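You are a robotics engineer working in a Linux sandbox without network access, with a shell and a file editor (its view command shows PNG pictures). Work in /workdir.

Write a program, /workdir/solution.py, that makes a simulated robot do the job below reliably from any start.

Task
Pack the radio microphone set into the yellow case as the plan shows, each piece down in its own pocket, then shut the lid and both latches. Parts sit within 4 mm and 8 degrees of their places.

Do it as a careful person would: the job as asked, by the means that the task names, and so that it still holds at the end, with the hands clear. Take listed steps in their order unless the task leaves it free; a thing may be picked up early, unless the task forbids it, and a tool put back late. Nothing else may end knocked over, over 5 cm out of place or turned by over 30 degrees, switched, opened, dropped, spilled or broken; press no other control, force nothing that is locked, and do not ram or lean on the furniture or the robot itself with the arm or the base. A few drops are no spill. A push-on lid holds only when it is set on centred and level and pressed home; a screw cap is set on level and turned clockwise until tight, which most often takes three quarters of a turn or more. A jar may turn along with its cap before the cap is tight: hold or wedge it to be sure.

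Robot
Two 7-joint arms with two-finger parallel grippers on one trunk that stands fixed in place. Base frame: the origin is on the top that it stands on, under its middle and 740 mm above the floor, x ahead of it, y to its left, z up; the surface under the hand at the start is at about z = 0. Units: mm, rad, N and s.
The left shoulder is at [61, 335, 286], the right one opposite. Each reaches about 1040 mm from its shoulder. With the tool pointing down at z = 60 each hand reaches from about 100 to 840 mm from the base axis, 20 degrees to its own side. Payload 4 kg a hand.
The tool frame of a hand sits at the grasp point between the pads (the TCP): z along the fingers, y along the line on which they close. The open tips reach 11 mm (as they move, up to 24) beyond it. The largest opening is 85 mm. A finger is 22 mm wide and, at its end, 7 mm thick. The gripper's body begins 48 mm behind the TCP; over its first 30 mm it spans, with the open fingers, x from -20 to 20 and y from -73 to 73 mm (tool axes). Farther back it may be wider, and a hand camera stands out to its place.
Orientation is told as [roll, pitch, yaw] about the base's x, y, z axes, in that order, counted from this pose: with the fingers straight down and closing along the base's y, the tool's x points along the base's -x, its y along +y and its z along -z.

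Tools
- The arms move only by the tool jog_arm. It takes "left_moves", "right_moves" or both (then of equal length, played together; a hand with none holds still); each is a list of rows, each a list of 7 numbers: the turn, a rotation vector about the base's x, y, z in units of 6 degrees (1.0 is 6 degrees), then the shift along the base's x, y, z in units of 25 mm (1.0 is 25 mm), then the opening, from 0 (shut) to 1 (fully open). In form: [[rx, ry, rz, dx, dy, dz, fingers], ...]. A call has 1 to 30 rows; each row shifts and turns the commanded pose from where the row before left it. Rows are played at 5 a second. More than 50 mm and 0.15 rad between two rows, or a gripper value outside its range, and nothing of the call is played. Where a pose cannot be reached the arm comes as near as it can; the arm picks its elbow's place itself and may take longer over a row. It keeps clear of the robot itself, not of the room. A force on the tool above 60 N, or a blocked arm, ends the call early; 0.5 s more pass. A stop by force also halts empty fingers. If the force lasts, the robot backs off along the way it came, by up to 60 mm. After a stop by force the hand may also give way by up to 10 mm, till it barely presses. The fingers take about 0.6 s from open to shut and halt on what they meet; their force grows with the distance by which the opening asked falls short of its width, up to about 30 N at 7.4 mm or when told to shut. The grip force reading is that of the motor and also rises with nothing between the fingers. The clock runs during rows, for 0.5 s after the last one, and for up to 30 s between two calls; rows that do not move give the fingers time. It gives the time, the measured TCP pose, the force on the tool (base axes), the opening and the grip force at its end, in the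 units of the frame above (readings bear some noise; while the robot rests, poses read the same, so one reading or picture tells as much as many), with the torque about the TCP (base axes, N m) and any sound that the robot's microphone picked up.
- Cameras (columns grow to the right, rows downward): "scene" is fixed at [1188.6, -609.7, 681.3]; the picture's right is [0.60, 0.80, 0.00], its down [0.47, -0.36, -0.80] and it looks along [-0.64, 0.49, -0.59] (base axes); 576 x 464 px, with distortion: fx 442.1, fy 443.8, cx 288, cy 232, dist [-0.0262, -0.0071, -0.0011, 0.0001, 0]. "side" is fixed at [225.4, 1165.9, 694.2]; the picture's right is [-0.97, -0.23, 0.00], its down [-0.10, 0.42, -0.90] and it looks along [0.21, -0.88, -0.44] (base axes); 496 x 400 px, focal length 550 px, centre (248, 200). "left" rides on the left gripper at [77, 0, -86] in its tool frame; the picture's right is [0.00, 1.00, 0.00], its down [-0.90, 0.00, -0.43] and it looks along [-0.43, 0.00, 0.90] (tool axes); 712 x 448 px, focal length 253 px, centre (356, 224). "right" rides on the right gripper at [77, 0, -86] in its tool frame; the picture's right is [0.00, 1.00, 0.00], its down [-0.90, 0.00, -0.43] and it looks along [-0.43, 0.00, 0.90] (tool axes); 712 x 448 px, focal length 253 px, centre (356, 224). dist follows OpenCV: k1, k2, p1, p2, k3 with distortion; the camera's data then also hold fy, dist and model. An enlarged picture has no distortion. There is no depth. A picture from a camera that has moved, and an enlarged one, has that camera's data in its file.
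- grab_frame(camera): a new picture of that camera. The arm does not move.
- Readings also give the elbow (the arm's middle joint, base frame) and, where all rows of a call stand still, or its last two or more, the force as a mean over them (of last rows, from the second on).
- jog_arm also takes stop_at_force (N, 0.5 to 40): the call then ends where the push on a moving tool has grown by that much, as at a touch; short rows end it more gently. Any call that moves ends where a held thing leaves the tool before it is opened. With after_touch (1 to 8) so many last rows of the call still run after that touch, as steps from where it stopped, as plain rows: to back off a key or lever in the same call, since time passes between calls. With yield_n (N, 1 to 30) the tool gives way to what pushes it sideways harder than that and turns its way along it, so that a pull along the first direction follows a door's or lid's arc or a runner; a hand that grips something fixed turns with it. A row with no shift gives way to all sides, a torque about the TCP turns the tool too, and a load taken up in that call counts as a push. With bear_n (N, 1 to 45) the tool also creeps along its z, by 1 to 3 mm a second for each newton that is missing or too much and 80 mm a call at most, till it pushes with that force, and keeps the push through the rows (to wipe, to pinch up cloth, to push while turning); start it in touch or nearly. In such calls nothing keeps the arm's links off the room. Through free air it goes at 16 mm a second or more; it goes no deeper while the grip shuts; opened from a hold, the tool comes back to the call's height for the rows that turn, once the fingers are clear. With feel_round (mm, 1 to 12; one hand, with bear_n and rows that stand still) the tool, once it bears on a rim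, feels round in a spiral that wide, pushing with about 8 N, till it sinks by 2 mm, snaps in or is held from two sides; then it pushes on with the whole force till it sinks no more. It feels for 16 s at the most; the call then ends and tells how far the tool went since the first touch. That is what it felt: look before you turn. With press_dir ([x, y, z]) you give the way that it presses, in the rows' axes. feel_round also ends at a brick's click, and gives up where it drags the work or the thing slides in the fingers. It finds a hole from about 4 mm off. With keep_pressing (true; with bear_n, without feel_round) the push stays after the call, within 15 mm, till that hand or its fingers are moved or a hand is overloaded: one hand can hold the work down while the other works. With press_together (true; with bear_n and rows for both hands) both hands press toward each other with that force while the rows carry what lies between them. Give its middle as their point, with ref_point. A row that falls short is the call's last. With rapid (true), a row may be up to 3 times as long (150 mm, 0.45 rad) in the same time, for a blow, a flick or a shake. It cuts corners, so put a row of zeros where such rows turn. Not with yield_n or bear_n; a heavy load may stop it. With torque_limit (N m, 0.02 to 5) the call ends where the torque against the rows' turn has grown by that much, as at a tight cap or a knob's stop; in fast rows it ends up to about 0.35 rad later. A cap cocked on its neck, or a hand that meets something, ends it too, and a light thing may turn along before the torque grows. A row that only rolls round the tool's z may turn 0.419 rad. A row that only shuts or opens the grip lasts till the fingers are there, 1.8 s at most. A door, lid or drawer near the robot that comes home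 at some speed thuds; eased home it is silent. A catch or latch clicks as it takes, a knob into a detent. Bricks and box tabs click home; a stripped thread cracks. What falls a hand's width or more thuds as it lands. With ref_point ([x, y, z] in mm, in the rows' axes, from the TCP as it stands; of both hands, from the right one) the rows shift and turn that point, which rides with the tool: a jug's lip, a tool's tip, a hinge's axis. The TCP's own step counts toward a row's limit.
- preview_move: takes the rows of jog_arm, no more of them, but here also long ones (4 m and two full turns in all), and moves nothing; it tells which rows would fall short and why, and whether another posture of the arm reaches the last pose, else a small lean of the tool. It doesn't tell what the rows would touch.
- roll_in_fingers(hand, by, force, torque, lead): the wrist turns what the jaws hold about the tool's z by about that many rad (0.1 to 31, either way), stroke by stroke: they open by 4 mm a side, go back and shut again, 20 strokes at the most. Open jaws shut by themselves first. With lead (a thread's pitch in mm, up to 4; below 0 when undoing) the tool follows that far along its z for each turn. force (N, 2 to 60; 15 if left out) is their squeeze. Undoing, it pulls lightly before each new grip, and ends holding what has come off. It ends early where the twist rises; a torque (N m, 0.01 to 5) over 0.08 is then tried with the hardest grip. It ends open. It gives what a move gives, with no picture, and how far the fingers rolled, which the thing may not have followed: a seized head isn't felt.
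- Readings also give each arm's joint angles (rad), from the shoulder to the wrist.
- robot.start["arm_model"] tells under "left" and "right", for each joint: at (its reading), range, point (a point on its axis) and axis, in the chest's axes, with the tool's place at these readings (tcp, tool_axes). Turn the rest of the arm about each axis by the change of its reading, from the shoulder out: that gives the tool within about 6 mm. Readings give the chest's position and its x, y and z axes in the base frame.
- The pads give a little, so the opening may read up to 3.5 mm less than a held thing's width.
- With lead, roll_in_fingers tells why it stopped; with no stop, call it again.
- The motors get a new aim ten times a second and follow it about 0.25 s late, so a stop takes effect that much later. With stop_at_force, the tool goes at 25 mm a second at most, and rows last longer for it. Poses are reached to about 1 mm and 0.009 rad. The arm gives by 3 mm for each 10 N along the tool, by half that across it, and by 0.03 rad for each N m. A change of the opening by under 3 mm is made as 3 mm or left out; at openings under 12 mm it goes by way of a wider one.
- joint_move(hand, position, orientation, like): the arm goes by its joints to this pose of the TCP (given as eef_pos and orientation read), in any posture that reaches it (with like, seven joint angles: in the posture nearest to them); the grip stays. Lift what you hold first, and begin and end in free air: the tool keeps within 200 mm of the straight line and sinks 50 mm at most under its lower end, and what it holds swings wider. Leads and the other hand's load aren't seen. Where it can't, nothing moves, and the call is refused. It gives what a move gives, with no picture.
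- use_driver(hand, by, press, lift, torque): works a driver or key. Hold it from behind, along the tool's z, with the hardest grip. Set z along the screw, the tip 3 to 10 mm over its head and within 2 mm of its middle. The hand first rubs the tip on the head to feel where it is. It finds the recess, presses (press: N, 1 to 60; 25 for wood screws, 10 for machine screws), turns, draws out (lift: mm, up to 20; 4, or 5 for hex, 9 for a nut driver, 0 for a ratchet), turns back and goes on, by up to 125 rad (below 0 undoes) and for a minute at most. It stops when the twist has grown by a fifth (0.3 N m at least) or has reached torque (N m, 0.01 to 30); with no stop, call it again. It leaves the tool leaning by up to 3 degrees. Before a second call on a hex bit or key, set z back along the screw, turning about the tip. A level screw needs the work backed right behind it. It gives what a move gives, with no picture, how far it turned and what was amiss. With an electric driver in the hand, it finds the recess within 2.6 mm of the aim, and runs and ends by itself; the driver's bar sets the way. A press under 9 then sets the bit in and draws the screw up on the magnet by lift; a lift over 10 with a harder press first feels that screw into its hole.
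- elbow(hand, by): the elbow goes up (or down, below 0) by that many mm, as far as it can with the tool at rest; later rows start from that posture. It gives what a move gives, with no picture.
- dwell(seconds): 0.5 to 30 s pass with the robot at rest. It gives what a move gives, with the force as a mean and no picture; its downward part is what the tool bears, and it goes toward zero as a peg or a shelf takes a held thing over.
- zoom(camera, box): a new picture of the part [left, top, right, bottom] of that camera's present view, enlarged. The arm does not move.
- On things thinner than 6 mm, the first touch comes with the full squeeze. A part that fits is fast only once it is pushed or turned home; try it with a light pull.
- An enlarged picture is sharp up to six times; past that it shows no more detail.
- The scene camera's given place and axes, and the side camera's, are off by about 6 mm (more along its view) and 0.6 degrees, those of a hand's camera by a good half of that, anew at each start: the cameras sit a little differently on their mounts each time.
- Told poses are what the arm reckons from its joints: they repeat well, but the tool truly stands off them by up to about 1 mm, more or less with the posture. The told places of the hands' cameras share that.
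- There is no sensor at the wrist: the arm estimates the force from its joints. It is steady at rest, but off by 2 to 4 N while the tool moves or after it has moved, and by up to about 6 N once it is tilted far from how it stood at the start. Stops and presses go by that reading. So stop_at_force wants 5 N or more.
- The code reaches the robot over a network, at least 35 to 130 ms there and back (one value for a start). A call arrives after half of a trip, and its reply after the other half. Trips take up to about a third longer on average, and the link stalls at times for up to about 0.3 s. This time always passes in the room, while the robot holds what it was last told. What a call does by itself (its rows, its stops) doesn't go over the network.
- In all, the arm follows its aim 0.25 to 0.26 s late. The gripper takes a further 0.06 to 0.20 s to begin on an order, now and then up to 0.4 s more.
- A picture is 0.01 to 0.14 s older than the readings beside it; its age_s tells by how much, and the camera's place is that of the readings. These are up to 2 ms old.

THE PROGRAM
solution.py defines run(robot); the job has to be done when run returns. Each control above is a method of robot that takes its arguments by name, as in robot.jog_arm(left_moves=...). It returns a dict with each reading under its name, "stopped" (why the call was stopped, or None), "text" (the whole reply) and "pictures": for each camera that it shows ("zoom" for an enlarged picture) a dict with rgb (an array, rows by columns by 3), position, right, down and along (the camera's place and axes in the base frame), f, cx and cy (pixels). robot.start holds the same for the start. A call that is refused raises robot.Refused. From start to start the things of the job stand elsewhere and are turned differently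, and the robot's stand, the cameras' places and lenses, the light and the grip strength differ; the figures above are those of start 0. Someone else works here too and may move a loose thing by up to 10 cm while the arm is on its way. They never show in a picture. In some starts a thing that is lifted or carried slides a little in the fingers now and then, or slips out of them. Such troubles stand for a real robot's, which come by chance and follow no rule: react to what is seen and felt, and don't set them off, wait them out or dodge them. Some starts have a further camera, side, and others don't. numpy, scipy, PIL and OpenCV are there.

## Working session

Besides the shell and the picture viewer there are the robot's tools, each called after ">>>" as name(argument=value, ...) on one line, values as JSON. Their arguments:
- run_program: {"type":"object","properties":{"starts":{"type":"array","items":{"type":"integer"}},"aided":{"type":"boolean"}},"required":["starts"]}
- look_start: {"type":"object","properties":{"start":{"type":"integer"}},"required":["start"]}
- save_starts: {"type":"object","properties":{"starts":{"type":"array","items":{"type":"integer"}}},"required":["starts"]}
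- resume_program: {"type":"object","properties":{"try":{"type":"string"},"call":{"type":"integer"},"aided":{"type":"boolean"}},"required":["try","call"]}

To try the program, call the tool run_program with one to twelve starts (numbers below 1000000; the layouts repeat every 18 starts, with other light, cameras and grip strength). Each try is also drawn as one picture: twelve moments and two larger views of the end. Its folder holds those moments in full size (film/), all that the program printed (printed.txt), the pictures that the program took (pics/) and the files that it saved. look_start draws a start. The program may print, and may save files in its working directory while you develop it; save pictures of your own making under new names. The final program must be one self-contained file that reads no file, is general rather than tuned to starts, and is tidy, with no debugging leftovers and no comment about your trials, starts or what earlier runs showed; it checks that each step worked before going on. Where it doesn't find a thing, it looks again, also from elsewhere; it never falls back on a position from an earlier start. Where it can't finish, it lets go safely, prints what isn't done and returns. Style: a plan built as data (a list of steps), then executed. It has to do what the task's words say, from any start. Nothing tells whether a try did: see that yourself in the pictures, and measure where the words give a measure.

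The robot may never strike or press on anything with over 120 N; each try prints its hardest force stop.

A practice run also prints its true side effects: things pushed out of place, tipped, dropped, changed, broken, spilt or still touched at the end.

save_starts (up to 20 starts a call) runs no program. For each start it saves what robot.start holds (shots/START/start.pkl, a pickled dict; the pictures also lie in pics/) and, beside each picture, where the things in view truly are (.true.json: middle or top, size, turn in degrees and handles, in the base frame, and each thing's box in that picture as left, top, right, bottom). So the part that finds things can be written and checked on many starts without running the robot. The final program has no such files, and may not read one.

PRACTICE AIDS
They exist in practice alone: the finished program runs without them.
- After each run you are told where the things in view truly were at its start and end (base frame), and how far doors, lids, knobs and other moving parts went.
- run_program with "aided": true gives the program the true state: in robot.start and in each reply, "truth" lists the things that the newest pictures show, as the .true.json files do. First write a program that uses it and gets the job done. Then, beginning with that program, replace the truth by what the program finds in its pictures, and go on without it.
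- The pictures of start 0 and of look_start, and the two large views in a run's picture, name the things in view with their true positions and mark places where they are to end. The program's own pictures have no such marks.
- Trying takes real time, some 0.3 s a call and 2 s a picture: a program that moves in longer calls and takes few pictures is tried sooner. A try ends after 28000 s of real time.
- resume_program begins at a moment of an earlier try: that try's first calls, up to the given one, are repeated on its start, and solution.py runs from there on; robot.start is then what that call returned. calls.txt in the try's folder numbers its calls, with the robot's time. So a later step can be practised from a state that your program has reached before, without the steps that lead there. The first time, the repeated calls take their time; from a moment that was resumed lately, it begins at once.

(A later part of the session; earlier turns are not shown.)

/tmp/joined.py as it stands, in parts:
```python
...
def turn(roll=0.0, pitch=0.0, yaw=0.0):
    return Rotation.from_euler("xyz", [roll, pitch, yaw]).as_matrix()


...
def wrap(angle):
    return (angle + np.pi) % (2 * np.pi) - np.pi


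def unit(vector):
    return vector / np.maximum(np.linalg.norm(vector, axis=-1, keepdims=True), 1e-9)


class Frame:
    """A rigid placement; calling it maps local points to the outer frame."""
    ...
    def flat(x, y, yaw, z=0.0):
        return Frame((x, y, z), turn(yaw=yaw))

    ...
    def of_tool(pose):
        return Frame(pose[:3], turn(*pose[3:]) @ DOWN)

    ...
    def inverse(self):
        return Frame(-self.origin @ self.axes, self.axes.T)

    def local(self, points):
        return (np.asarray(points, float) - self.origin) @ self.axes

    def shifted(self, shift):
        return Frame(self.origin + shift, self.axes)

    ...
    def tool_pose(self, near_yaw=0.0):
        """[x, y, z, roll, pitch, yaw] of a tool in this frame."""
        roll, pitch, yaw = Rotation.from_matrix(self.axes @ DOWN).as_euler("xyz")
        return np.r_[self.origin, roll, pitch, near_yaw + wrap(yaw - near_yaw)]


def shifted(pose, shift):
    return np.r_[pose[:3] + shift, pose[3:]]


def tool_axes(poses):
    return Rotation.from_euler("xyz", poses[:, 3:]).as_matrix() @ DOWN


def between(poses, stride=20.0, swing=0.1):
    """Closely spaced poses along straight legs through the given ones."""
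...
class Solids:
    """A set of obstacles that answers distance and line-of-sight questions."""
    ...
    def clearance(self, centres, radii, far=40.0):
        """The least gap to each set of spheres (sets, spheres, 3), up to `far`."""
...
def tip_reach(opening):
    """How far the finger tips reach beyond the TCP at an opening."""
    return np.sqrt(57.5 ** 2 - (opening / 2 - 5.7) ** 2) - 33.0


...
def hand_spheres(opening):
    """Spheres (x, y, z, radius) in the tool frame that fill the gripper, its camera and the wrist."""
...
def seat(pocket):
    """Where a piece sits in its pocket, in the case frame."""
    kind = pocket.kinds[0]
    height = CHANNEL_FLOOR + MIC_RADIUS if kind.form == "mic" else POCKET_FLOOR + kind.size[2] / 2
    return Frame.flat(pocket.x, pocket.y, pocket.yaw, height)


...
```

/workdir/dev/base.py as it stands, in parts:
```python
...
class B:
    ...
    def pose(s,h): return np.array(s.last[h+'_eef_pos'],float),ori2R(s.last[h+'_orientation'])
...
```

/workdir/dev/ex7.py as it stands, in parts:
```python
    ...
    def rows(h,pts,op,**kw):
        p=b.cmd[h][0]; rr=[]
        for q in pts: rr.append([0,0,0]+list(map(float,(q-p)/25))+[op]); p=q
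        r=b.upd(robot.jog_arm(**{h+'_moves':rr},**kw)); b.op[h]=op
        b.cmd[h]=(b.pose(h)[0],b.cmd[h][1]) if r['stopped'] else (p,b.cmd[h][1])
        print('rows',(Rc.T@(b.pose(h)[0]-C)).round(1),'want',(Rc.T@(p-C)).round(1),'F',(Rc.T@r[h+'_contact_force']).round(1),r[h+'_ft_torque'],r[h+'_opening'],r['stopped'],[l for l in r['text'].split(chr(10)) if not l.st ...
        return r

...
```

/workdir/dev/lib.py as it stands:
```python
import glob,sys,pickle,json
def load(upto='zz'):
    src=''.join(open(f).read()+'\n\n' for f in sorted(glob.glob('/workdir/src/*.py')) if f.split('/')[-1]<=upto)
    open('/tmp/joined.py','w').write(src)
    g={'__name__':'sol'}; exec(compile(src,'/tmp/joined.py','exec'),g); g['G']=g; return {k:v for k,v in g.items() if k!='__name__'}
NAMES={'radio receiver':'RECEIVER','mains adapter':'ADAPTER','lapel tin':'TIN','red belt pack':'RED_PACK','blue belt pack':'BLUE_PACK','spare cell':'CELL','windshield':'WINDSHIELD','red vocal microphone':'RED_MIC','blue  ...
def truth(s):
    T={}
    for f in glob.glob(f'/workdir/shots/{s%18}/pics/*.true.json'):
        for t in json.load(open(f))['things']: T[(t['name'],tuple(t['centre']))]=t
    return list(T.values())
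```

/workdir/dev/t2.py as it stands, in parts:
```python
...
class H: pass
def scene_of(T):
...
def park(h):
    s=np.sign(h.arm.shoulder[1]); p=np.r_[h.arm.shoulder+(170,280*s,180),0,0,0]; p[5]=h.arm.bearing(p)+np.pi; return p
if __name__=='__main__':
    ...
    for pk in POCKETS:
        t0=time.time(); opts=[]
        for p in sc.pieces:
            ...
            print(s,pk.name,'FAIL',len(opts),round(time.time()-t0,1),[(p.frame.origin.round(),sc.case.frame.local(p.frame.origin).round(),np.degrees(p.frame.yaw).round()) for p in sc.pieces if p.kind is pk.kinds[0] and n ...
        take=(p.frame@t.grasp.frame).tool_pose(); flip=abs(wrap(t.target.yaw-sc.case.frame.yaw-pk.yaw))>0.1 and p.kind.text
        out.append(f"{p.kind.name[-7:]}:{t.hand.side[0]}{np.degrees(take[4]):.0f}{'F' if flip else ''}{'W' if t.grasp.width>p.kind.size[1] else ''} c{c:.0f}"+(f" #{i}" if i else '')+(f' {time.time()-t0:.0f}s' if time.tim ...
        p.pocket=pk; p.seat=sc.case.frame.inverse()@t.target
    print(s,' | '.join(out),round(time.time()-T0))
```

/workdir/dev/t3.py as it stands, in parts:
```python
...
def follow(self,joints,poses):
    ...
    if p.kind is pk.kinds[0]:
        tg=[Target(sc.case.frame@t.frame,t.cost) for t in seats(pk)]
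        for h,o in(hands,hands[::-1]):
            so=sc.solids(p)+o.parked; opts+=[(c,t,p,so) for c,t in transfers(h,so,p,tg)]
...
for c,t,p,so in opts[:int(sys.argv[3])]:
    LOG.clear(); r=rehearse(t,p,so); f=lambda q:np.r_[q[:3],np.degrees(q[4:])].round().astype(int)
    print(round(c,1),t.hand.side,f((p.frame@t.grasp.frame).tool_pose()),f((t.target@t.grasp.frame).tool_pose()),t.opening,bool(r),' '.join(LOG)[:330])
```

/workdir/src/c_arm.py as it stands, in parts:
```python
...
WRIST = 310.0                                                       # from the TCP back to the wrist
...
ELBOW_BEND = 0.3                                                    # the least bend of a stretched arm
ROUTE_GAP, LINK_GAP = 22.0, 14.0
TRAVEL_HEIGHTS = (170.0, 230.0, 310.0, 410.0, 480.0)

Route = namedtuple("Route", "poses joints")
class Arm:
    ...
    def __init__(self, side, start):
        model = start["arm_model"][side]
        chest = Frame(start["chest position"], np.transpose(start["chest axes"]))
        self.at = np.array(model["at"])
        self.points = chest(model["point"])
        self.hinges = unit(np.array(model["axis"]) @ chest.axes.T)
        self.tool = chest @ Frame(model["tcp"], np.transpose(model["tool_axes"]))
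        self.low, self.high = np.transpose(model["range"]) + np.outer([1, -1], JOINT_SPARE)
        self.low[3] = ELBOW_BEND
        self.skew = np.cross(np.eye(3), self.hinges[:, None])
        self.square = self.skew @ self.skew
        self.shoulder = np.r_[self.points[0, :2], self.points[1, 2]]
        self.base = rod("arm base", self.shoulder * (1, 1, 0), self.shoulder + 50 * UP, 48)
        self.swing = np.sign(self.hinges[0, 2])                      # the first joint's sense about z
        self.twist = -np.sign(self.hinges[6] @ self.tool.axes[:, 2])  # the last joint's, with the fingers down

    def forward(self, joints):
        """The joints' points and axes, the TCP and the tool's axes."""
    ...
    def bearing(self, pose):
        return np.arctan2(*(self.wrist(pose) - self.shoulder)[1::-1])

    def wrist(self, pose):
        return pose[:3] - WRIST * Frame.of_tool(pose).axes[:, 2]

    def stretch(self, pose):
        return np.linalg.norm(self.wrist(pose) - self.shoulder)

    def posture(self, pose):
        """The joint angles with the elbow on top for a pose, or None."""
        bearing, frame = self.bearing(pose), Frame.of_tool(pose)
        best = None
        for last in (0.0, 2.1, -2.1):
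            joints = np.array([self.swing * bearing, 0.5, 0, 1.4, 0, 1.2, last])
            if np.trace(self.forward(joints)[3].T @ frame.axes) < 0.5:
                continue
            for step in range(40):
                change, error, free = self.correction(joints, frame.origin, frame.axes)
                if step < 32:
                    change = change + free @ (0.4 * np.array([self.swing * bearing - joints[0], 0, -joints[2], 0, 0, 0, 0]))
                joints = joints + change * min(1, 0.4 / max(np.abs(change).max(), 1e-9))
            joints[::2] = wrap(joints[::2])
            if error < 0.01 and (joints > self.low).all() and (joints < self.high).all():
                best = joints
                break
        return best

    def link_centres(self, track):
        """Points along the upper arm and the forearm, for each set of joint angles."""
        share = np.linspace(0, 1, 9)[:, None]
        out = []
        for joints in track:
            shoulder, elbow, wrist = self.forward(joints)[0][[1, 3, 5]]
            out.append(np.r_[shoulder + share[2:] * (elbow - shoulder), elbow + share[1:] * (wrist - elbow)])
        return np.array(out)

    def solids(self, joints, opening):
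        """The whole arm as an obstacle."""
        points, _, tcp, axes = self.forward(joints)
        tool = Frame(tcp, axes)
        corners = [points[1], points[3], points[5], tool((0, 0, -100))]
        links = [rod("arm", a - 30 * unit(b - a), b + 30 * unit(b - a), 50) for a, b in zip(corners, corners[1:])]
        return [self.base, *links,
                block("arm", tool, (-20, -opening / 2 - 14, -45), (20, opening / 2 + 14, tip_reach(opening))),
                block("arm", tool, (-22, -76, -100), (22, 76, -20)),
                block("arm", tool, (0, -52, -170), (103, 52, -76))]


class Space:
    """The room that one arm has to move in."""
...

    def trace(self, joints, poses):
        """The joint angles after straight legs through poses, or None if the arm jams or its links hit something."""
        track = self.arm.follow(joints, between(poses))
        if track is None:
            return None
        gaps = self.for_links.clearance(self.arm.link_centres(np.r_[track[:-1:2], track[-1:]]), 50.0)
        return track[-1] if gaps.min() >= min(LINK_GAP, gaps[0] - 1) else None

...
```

```bash
cd /workdir && python3 - <<'E'
p='/workdir/src/c_arm.py'; s=open(p).read()
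s=s.replace('''ROUTE_GAP, LINK_GAP = 22.0, 14.0
TRAVEL_HEIGHTS = (170.0, 230.0, 310.0, 410.0, 480.0)
''','''LINK_RADIUS = 47.0
ROUTE_GAP, LINK_GAP = 22.0, 10.0
''')
s=s.replace('''        self.base = rod(''','''        self.upper, self.fore = np.linalg.norm(np.diff(self.points[1::2], axis=0), axis=1)
        self.base = rod(''')
a=s.index('    def stretch('); b=s.index('    def posture(')
s=s[:a]+'''    def elbow_up(self, poses):
        """Elbows and wrists at poses with the elbow on top, the arm's stretch, and whether the joints allow it."""
        fingers = tool_axes(poses)[:, :, 2]
        wrists = poses[:, :3] - WRIST * fingers
        stretch = np.linalg.norm(wrists - self.shoulder, axis=1)
        along = unit(wrists - self.shoulder)
        foot = (self.upper ** 2 - self.fore ** 2 + stretch ** 2) / (2 * stretch)
        rise = np.sqrt(np.maximum(self.upper ** 2 - foot ** 2, 0))
        elbows = self.shoulder + foot[:, None] * along + rise[:, None] * unit(UP - along[:, 2:] * along)
        bend = np.arccos(np.clip((unit(elbows - self.shoulder) * unit(wrists - elbows)).sum(1), -1, 1))
        nod = np.arccos(np.clip((unit(wrists - elbows) * fingers).sum(1), -1, 1))
        return elbows, wrists, stretch, (bend > self.low[3] + 0.03) & (bend < self.high[3] - 0.03) & (nod < self.high[5] - 0.02)

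'''+s[b:]
a=s.index('    def link_centres('); b=s.index('    def solids(self, joints')
s=s[:a]+s[b:]
s=s.replace('''        best = None
        for last''','''        for last''').replace('''                best = joints
                break
        return best''','''                return joints
        return None''')
a=s.index('    def trace(')
s=s[:a]+'''    def link_gaps(self, elbows, wrists):
        share = np.linspace(0, 1, 13)[:, None]
        upper = self.arm.shoulder + share[3:] * (elbows - self.arm.shoulder)[:, None]
        fore = elbows[:, None] + share[1:] * (wrists - elbows)[:, None]
        return self.for_links.clearance(np.concatenate([upper, fore], axis=1), LINK_RADIUS)

    def arm_gaps(self, poses):
        """The links' clearance at poses with the elbow on top (below 0 where out of reach), and the stretch."""
        elbows, wrists, stretch, allowed = self.arm.elbow_up(poses)
        return np.where(allowed, self.link_gaps(elbows, wrists), -1.0), stretch

    def trace(self, joints, poses):
        """The joint angles after straight legs through poses, or None if the arm jams or its links hit something."""
        track = self.arm.follow(joints, between(poses))
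        if track is None:
            return None
        points = np.array([self.arm.forward(q)[0] for q in np.r_[track[:-1:2], track[-1:]]])
        gaps = self.link_gaps(points[:, 3], points[:, 5])
        return track[-1] if gaps.min() >= min(LINK_GAP, gaps[0] - 1) else None

    def free(self, poses, spheres):
        """Whether the hand keeps well clear on the way; near the ends it may be as close as it is there."""
        way = between(poses)
        gaps = self.arm_gaps(way)[0]
        if gaps.min() < min(LINK_GAP, gaps[0] - 1):
            return False
        gaps = self.gaps(way, spheres)
        run = np.r_[0, np.cumsum(np.linalg.norm(np.diff(way[:, :3], axis=0), axis=1))]
        need = np.minimum(ROUTE_GAP, np.minimum(gaps[0] - 2 + 0.08 * run, gaps[-1] - 2 + 0.08 * (run[-1] - run)))
        return gaps[-1] > 0 and (gaps >= need).all()

    def windings(self, joints, start, goal):
        """The goal with each yaw that the wrist can turn to from here."""
        swing = self.arm.bearing(goal) - self.arm.bearing(start)
        turns = sorted(wrap(goal[5] - start[5]) + 2 * np.pi * np.arange(-1, 2), key=abs)
        return [np.r_[goal[:5], start[5] + by] for by in turns
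                if abs(joints[6] + self.arm.twist * (by - swing)) < np.pi + 0.4]

    def ways(self, start, goal, loaded, count):
        """Lists of corner poses from start to goal: plain ones first, then detours, short and low ones first."""
        def raised(pose, height, along_tool=False):
            way = unit(self.arm.wrist(pose) - pose[:3]) if along_tool else UP
            return shifted(pose, way * max(height - pose[2], 0) / way[2])

        def effort(poses):
            poses = np.array(poses)
            return np.linalg.norm(np.diff(poses[:, :3], axis=0), axis=1).sum() + loaded * 2 * poses[:, 2].max()

        top = max(start[2], goal[2])
        found = [[start, raised(start, h), raised(goal, h), goal] for h in (top, top + 50, 250, 390) if h >= top]
        dice = np.random.default_rng(0)
        for _ in range(count):
            height = dice.uniform(min(start[2], goal[2], 200), 420)
            a, b = (raised(pose, height * dice.choice([1, 1, 0.7, 0]), dice.random() < 0.5) for pose in (start, goal))
            shares = np.sort(dice.uniform(0.1, 0.9, dice.integers(1, 3)))
            aside = dice.normal(0, 130, 2)
            vias = []
            for share, turned in zip(shares, np.sort(np.clip(shares + dice.normal(0, 0.4, len(shares)), 0, 1))):
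                via = np.r_[a[:2] + share * (b[:2] - a[:2]) + aside + dice.normal(0, 70, 2), height, a[3:] + turned * (b[3:] - a[3:])]
                if not loaded:
                    via[3:5] *= dice.integers(2)
                vias.append(via)
            found.append([start, a, *vias, b, goal])
        return [[start, goal]] + sorted(found, key=effort)

    def route(self, joints, start, goal, spheres, loaded=False, detours=150):
        """A clear way that the arm can follow, or None."""
        goals = self.windings(joints, start, goal)
        patience = 10
        for options in zip(*(self.ways(start, end, loaded, detours) for end in goals)):
            for poses in options:
                if self.free(poses, spheres):
                    arrival = self.trace(joints, poses)
                    if arrival is not None:
                        return Route(poses[1:], arrival)
                    patience -= 1
                    if not patience:
                        return None
        return None
'''
open(p,'w').write(s)
E
cat > src/d_grasps.py <<'E'
# ---------------------------------------------------------------- choosing how to take and place a piece

HOVER = 75.0            # how far above its grasp the hand looks at a piece, and how far it lifts it
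CARRY_BOTTOM = 104.0    # the height of a carried piece's underside over the case
LET_GO = 8.0            # how much wider than the piece the fingers open where they set it down
TILTS = np.radians([0, 12, -12, 24, -24, 35, -35, 45, -45])

Grasp = namedtuple("Grasp", "frame width twist cost")   # the closing fingers turn the piece by twist
Target = namedtuple("Target", "frame floor cost")       # the finger tips have to stay above floor
Transfer = namedtuple("Transfer", "hand piece grasp target opening rise")


def grasp_at(centre, heading, tilt, width, below):
    """The tool frame whose pads straddle a point and reach that far below it."""
    axes = turn(pitch=tilt, yaw=heading) @ DOWN
    beyond = (below - 11 * abs(np.sin(tilt))) / np.cos(tilt)
    return Frame(centre - axes[:, 2] * (tip_reach(width) - beyond), axes)


def grasps(piece, awkward):
    """The ways to take a piece from above, in its own frame; awkward ones turn it on the table first."""
    kind = piece.kind
    length, width, height = kind.size
    twists = (0,)
    if kind.form == "mic":
        centre, below, sides = (15, 0, 0), 8, [(0, 2 * MIC_RADIUS, 0), (180, 2 * MIC_RADIUS, 0)]
    elif kind.form == "round":
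        centre, below = (0, 0, height / 2 - (23 if kind is WINDSHIELD else 12)), 11
        sides = [(heading, width, 0) for heading in range(0, 360, 30)]
    else:
        centre, below, sides = (0, 0, height / 2 - 13), 13, [(0, width, 0), (180, width, 0)]
        sides += [(90, length, 2.5), (270, length, 2.5)] if length <= 70 else []
        twists = (20, -20, 35, -35) if awkward else (0,)
    return [Grasp(grasp_at(np.array(centre, float), np.radians(heading), tilt, span, below + 3 * abs(tilt)),
                  span, np.radians(twist), cost + (tilt / 0.3) ** 2 + abs(twist) / 8)
            for heading, span, cost in sides for tilt in TILTS for twist in twists if not (twist and span > width)]


def seats(case, pocket):
    """The ways a piece fits its pocket; its print reads as on the plan where that can be done."""
    kind = pocket.kinds[0]
    step = {"mic": 360, "box": 180, "round": 90}[kind.form]
    return [Target(case @ seat(pocket) @ Frame.flat(0, 0, np.radians(angle)), FOAM_TOP + 1, 9.0 * bool(angle and kind.text))
            for angle in range(0, 360, step)]


def taking(piece, grasp):
    """The tool's pose at which it takes a piece."""
    return (piece.frame @ Frame.flat(0, 0, grasp.twist) @ grasp.frame).tool_pose()


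def putting(target, tool, width):
    """The tool's pose at which it lets a piece go; tool is its frame in the piece's."""
    frame = target.frame @ tool
    tips = frame([(x, 0, tip_reach(width)) for x in (-11, 11)])
    return shifted(frame.tool_pose(), UP * max(0, target.floor - tips[:, 2].min()))


def over(pose, kind, target):
    """The pose above a place at which a carried piece clears everything in the case."""
    return shifted(pose, UP * (CARRY_BOTTOM - target.frame.origin[2] + kind.size[2] / 2))


def crowding(gap, least):
    return np.where(gap < least, np.inf, 12 / (np.abs(gap) + 1))


def stroke_costs(space, strokes, opening, least):
    """What straight strokes (from, to) cost in closeness and reach; infinite where there is no room."""
    share = np.array([0, 0.12, 0.3, 0.55, 1])[:, None]
    poses = np.concatenate([a + share * (b - a) for a, b in strokes])
    hand = space.gaps(poses, hand_spheres(opening)).reshape(len(strokes), -1).min(1)
    links, stretch = (part.reshape(len(strokes), -1) for part in space.arm_gaps(poses))
    strain = np.maximum(stretch.max(1) - 680, 0) / 20 + np.maximum(300 - stretch.min(1), 0) / 20
    return crowding(hand, least) + 4 * crowding(links.min(1), LINK_GAP + 2) + strain


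def transfers(hand, solids, piece, targets, awkward=False):
    """(cost, transfer) for each way in which the hand has room to take the piece and to set it down."""
    arm, space = hand.arm, Space(hand.arm, solids)
    own, skin = Solids(piece.solids()), piece.skin()
    found = []
    for grasp in grasps(piece, awkward):
        take = taking(piece, grasp)
        if not space.arm.elbow_up(take[None])[3][0]:
            continue
        turned = (piece.frame @ Frame.flat(0, 0, grasp.twist))(skin[:, :3])
        rises = [UP] + ([unit(arm.wrist(take) - take[:3]) / np.cos(take[4])] if abs(take[4]) > 0.1 else [])
        takes = []
        for rise, spare in itertools.product(rises, (28, 15)):
            span = (grasp.width + 22 * abs(np.sin(grasp.twist))) / np.cos(grasp.twist)
            opening = min(span + spare, FULL_OPENING)
            spheres = hand_spheres(opening)
            touch = own.clearance(Frame.of_tool(take)(spheres[:, :3]) + np.outer([0, 12, 25], rise)[:, None], spheres[:, 3])
            lifted = space.for_hand.clearance(turned + np.outer([12, 30, 50, HOVER], rise)[:, None], skin[:, 3])
            if touch.min() > 1 and (lifted.min() > 4 or rise is UP and not grasp.twist):
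                cost = stroke_costs(space, [(take, shifted(take, HOVER * rise))], opening, 3)[0]
                takes.append((cost + 20 / spare + (rise is not UP), opening, rise))
        takes = sorted((option for option in takes if option[0] < np.inf), key=lambda option: option[0])
        if not takes:
            continue
        puts = [putting(target, grasp.frame, grasp.width) for target in targets]
        strokes = [(put, over(put, piece.kind, target)) for put, target in zip(puts, targets)]
        for target, put, cost in zip(targets, puts, stroke_costs(space, strokes, grasp.width + LET_GO, 1.5)):
            cost += grasp.cost + target.cost + np.linalg.norm(take[:3] - arm.shoulder) / 250 + np.linalg.norm(take[:3] - put[:3]) / 100
            if cost < np.inf:
                found.append((cost + takes[0][0], Transfer(hand, piece, grasp, target, *takes[0][1:])))
    return found


def load_spheres(piece, held, opening):
    """The hand with a piece in it; held is the piece's frame in the tool's."""
    skin = piece.skin()
    return np.r_[hand_spheres(opening), np.c_[held(skin[:, :3]), skin[:, 3]]]


def rehearse(transfer, solids):
    """The route to the piece, if the arm can go through the whole transfer from where it is."""
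    hand, piece, grasp = transfer[:3]
    before, after = Space(hand.arm, solids + piece.solids()), Space(hand.arm, solids)
    lift = HOVER * transfer.rise
    way_in = before.route(hand.joints, hand.aim, shifted(taking(piece, grasp), lift), hand_spheres(transfer.opening))
    if way_in is None:
        return None
    hover = way_in.poses[-1]
    joints = after.trace(way_in.joints, [hover, shifted(hover, -lift), hover])
    if joints is None:
        return None
    put = putting(transfer.target, grasp.frame, grasp.width)
    carry = after.route(joints, hover, over(put, piece.kind, transfer.target),
                        load_spheres(piece, grasp.frame.inverse(), grasp.width), loaded=True)
    if carry is None:
        return None
    above = carry.poses[-1]
    return None if after.trace(carry.joints, [above, np.r_[put[:3], above[3:]], above]) is None else way_in
E
python3 - <<'E'
p='/workdir/dev/t2.py'; s=open(p).read()
s=s.replace("(170,280*s,180)","(200,270*s,100)")
a=s.index("        t0=time.time(); opts=[]"); b=s.index("        take=(p.frame")
s=s[:a]+'''        t0=time.time(); r=None; n=[]
        for awk in(False,True):
            opts=[]
            for p in sc.pieces:
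                if p.kind is pk.kinds[0] and not p.pocket:
                    for h,o in(hands,hands[::-1]):
                        so=sc.solids(p)+o.parked; opts+=[(c,t,p,so) for c,t in transfers(h,so,p,seats(sc.case.frame,pk),awk)]
            opts.sort(key=lambda o:o[0]); n.append(len(opts))
            for i,(c,t,p,so) in enumerate(opts[:25]):
                r=rehearse(t,so)
                if r: break
            if r: break
        else:
            print(s,POCKETS.index(pk),pk.name,'FAIL',n,round(time.time()-t0,1),[(p.frame.origin.round(),sc.case.frame.local(p.frame.origin).round(),np.degrees(p.frame.yaw).round()) for p in sc.pieces if p.kind is pk.kinds[0] and not p.pocket]); continue
'''+s[b:]
s=s.replace("t.target.yaw","t.target.frame.yaw").replace("@t.target\n","@t.target.frame\n").replace("{'F' if flip else ''}","{'F' if flip else ''}{'T' if t.grasp.twist else ''}").replace("p.kind.name[-7:]","p.kind.name[-4:]")
open(p,'w').write(s)
p='/workdir/dev/t3.py'; s=open(p).read()
s=s.replace("        tg=[Target(sc.case.frame@t.frame,t.cost) for t in seats(pk)]\n","").replace("p,tg)]","p,seats(sc.case.frame,pk))+transfers(h,so,p,seats(sc.case.frame,pk),True)]").replace("rehearse(t,p,so)","rehearse(t,so)").replace("(t.target@","(t.target.frame@").replace("(p.frame@t.grasp.frame).tool_pose()","taking(p,t.grasp)")
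open(p,'w').write(s)
E
export OMP_NUM_THREADS=1; (python3 dev/t2.py "range(9)" > /tmp/a.txt & python3 dev/t2.py "range(9,18)" > /tmp/b.txt; wait); cat /tmp/a.txt /tmp/b.txt
```

```text
0 5 tin pocket FAIL [1, 1] 3.1 [(array([ 161., -148.,   26.]), array([108., 218.,  26.]), np.float64(93.0))]
0 hone:r-26 c17 | hone:l-14 c11 | ield:l0 c8 3s | ield:r0 c9 | pter:r-12 c9 #1 | iver:r0 c10 | cell:l0 c9 | cell:r-35 c18 | pack:l12 c11 | pack:r0 c10 12
1 hone:r-37 c18 | hone:l-2 c11 | ield:r0 c11 2s | ield:r0 c10 | pter:l0 c9 |  tin:r0 c10 | iver:r0 c9 | cell:l-12 c10 #1 | cell:r0 c12 | pack:r0 c11 | pack:r0 c10 9
2 hone:r-14 c14 | hone:l-14 c11 | ield:r0 c10 3s | ield:r0 c9 | pter:l0 c8 |  tin:r0 c11 #1 | iver:r0 c10 | cell:l0 c9 | cell:r0 c10 | pack:r0 c13 #1 | pack:r0 c10 10
3 4 adapter pocket FAIL [0, 0] 0.7 [(array([ 136., -113.,   28.]), array([174., 194.,  28.]), np.float64(99.0))]
3 hone:r-26 c18 | hone:l-14 c11 | ield:r0 c9 3s | ield:r0 c10 |  tin:l0 c9 2s | iver:r12 c12 | cell:r0 c11 | cell:r0 c12 #1 | pack:l12 c11 | pack:r0 c10 11
4 hone:l37 c18 | hone:l-14 c11 | ield:r0 c9 3s | ield:r0 c9 | pter:r12 c11 |  tin:r0 c9 #2 2s | iver:r0 c10 | cell:r0 c10 #1 | cell:r0 c11 | pack:l0 c10 | pack:r0 c13 12
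5 hone:l-47 c21 | hone:l-2 c11 | ield:r0 c10 3s | ield:r0 c12 #2 | pter:r0 c8 |  tin:r12 c9 | iver:r0 c9 | cell:l0 c10 | cell:r0 c10 | pack:r0 c11 | pack:r12 c14 11
6 hone:r-14 c13 | hone:r10 c13 | ield:l0 c8 3s | ield:r0 c11 | pter:l12 c10 |  tin:r0 c9 2s | iver:r0 c9 | cell:l12 c10 | cell:r0 c13 | pack:l0 c14 #1 | pack:r0 c11 11
7 9 outer belt pack pocket FAIL [0, 2] 1.9 [(array([  92., -229.,   33.]), array([126., 309.,  33.]), np.float64(-6.0))]
7 hone:r-14 c13 | hone:l-14 c11 | ield:l12 c9 3s | ield:r0 c9 | pter:r-24 c11 |  tin:l0 c8 2s | iver:r24 c14 | cell:r0W c14 | cell:l-12T c16 2s | pack:r0 c10 14
8 10 inner belt pack pocket FAIL [0, 0] 1.0 [(array([ 320., -365.,   33.]), array([-130.,  261.,   33.]), np.float64(60.0))]
8 hone:r-14 c15 | hone:l-14 c12 | ield:r0 c11 3s | ield:r0 c10 | pter:r0 c9 |  tin:l0 c8 | iver:r0 c9 | cell:r0 c9 #1 | cell:r0 c12 | pack:r-12 c14 11
9 hone:r-26 c16 | hone:l-14 c11 | ield:l0 c8 3s | ield:r0 c9 | pter:r24 c11 |  tin:l12 c9 | iver:r0 c9 | cell:l12 c10 | cell:r0 c11 | pack:r-12 c14 | pack:r0 c10 11
10 hone:r-14 c14 | hone:l-14 c11 | ield:l0 c8 3s | ield:r0 c10 | pter:r0 c11 |  tin:l0 c10 | iver:r0 c9 | cell:l0 c10 | cell:r0 c10 | pack:r0 c12 #1 | pack:r-24 c14 11
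11 hone:l-47 c21 | hone:l-14 c11 | ield:l-12 c11 2s | ield:r12 c12 | pter:l0 c9 |  tin:r0 c10 | iver:r0 c9 | cell:r0 c12 | cell:r0 c12 | pack:l-12 c13 | pack:r0 c11 9
12 hone:l47 c22 | hone:l-14 c11 | ield:l0 c8 3s | ield:r0 c8 | pter:r24 c12 |  tin:r0 c10 | iver:r0 c9 | cell:l0 c10 | cell:r-12W c15 | pack:r0 c11 | pack:r0 c11 11
13 hone:l-37 c18 | hone:l-14 c11 | ield:r0 c10 #2 4s | ield:r0 c9 2s | pter:r-12FW c24 |  tin:l0 c8 | iver:r0 c9 | cell:r-12W c11 | cell:r0 c10 | pack:r0 c11 | pack:r12 c13 13
14 hone:r-26 c16 | hone:l-2 c11 | ield:l-12 c9 2s | ield:r12 c12 | pter:l0 c8 |  tin:r0 c10 | iver:r24T c18 | cell:r0 c12 | cell:l-24F c22 #1 | pack:l-12 c11 #1 | pack:r0 c10 9
15 hone:r-2 c12 | hone:l14 c11 | ield:l0 c9 3s | ield:r0 c10 | pter:r0 c8 #1 |  tin:r0 c10 | iver:r0 c8 | cell:r0 c10 | cell:r12 c12 | pack:l0 c11 | pack:r0 c12 11
16 hone:l-47 c22 | hone:l-14 c11 | ield:l0 c9 4s | ield:l-12 c13 #2 2s | pter:r-12 c10 #1 |  tin:r-12 c12 | iver:r0 c9 | cell:l0 c10 | cell:r0 c11 | pack:r0 c12 | pack:r0 c12 12
17 hone:l47 c20 | hone:l-14 c11 | ield:l0 c8 3s | ield:r-24 c12 | pter:l0 c9 |  tin:r0 c10 | iver:r0 c10 | cell:r0 c12 | cell:r0 c11 | pack:l12 c11 | pack:r-12 c13 10
```

```bash
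cd /workdir && cat > dev/t4.py <<'E'
import sys; sys.path.insert(0,'/workdir/dev')
from t2 import *
for s,pi in eval(sys.argv[1]):
    pk=POCKETS[pi]
    d=pickle.load(open(f'/workdir/shots/{s}/start.pkl','rb')); sc=scene_of(truth(s)); hands=[]
    for n in('left','right'):
        h=H(); h.side=n; h.arm=Arm(n,d); h.aim=park(h); h.joints=h.arm.posture(h.aim); h.parked=h.arm.solids(h.joints,85); hands.append(h)
    p=[p for p in sc.pieces if p.kind is pk.kinds[0]][0]; print('==',s,p.kind.name,p.frame.origin,np.degrees(p.frame.yaw),sc.case.frame.origin,np.degrees(sc.case.frame.yaw)); rows=[]
    for h,o in(hands,hands[::-1]):
        so=sc.solids(p)+o.parked; sp=Space(h.arm,so)
        for g in grasps(p,False)+(grasps(p,True) if p.kind.form=='box' else []):
            t=taking(p,g); poses=np.array([t,shifted(t,UP*30)])
            e,w,st,ok=h.arm.elbow_up(poses)
            if not ok.all(): continue
            hg=sp.gaps(poses,hand_spheres(g.width+15)).min(); lg=sp.link_gaps(e,w).min()
            def who(f): return min(((f(Space(h.arm,[x])),x.name) for x in so if x.name!='table'))[1]
            rows.append((min(hg,lg-10),h.side,np.degrees(t[4:]).round(),g.width,round(np.degrees(g.twist)),round(float(hg)),round(float(lg)),t,e,w,g,h,so))
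    rows.sort(key=lambda r:-r[0])
    for r in rows[:7]:
        t,e,w,g,h,so=r[7:]
        print(*r[1:7],min((Space(h.arm,[x]).gaps(t[None],hand_spheres(g.width+15))[0],x.name) for x in so if x.name!='table')[1],min((Space(h.arm,[x]).link_gaps(e,w).min(),x.name) for x in so)[1],e[0].round(),w[0].round())
E
python3 dev/t4.py "[(0,5),(3,4),(7,9),(8,10)]"; python3 dev/t3.py 0 5 3 v;python3 dev/t3.py 7 9 3 v
```

```text
== 0 lapel tin [ 161. -148.   26.] 92.99999999999999 [ 400. -103.    0.] 127.00000000000001
left [-24.  33.] 42 0 10 16 lid arm base [ 54.   6. 554.] [  51. -220.  336.]
left [-35.   3.] 42 0 9 11 lid mast [  6.  19. 564.] [ -25. -158.  306.]
left [-24.   3.] 42 0 1 40 lid arm [ 41.  36. 586.] [  29. -155.  336.]
left [  45. -147.] 42 0 4 8 arm arm [  4. -40. 478.] [ -31. -273.  269.]
left [-45.  33.] 42 0 2 8 arm base arm [  4. -40. 478.] [ -31. -273.  269.]
left [  35. -177.] 42 0 -7 11 lid mast [  6.  19. 564.] [ -25. -158.  306.]
left [  35. -147.] 42 0 -7 2 lid arm [ 27. -19. 519.] [   5. -249.  306.]
== 3 mains adapter [ 136. -113.   28.] 99.0 [396. -99.   0.] 135.0
left [-24.   9.] 70 0 -6 31 lid mast [ 28.  43. 592.] [   9. -133.  331.]
left [-24.  64.] 36 -35 -10 6 lid arm base [ 71.   2. 549.] [  79. -231.  338.]
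right [45. 99.] 36 0 -11 40 lid arm [ 89. -12. 560.] [100. 112. 271.]
right [-45. -81.] 36 0 -11 40 mast arm [ 89. -12. 560.] [100. 112. 271.]
left [-24. -81.] 36 0 -12 40 lid arm [100. 105. 639.] [115.  17. 338.]
right [-24. -81.] 36 0 -12 40 lid arm [ 98. -93. 632.] [115.  17. 338.]
right [-35. -81.] 36 0 -12 40 lid arm [ 93. -50. 598.] [107.  70. 307.]
== 7 red belt pack [  92. -229.   33.] -6.000000000000001 [ 408. -121.    0.] 131.0
left [-24. -41.] 22 -35 16 22 arm base mast [ 20.  49. 596.] [  -7. -143.  349.]
left [ 24. 139.] 22 -35 14 22 arm base mast [ 20.  49. 596.] [  -7. -143.  349.]
left [   0. -151.] 22 35 10 16 arm base arm [ 78.  18. 568.] [  92. -229.  374.]
left [-12. -41.] 22 -35 5 40 arm base arm [ 49.  39. 589.] [  41. -185.  369.]
left [45. 84.] 58 0 4 40 lid arm [108.  42. 589.] [116.  -5. 278.]
left [-45. -96.] 58 0 4 40 lid arm [108.  42. 589.] [116.  -5. 278.]
right [45. 84.] 58 0 4 40 lid arm [109. -44. 590.] [116.  -5. 278.]
== 8 blue belt pack [ 320. -365.   33.] 59.99999999999999 [388. -81.   0.] 140.0
left [ 35. 150.] 58 0 5 20 lid lid [120. -25. 503.] [ 161. -273.  314.]
left [-35. -30.] 58 0 5 20 lid lid [120. -25. 503.] [ 161. -273.  314.]
left [-24. -30.] 58 0 1 18 lid tab [144. -29. 490.] [ 208. -300.  344.]
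left [ 24. 150.] 58 0 1 18 lid tab [144. -29. 490.] [ 208. -300.  344.]
right [ 0. 60.] 22 0 1 40 lid lid [ 223. -352.  673.] [ 320. -365.  374.]
left [-12. -30.] 58 0 -2 14 lid tab [174. -42. 447.] [ 263. -332.  364.]
right [ 0. 40.] 22 -20 -3 40 plan lid [ 223. -352.  673.] [ 320. -365.  374.]
22.5 left [ 155 -148   53  -24    3] [269 -57  78 -24 127] 57.0 False ROUTE -
22.5 left [ 155 -148   53  -24    3] [269 -57  78 -24 127] 57.0 False ROUTE -
23.3 left [ 155 -148   53  -24    3] [ 270  -49   78  -24 -143] 57.0 False ROUTE -
27.5 left [  88 -225   65  -24  -41] [ 461 -218   90  -24  -49] 70.26160679336564 False ROUTE ok + ok ROUTE -
27.5 left [  88 -225   65   24  139] [ 461 -218   90   24  131] 70.26160679336564 False ROUTE ok -
```

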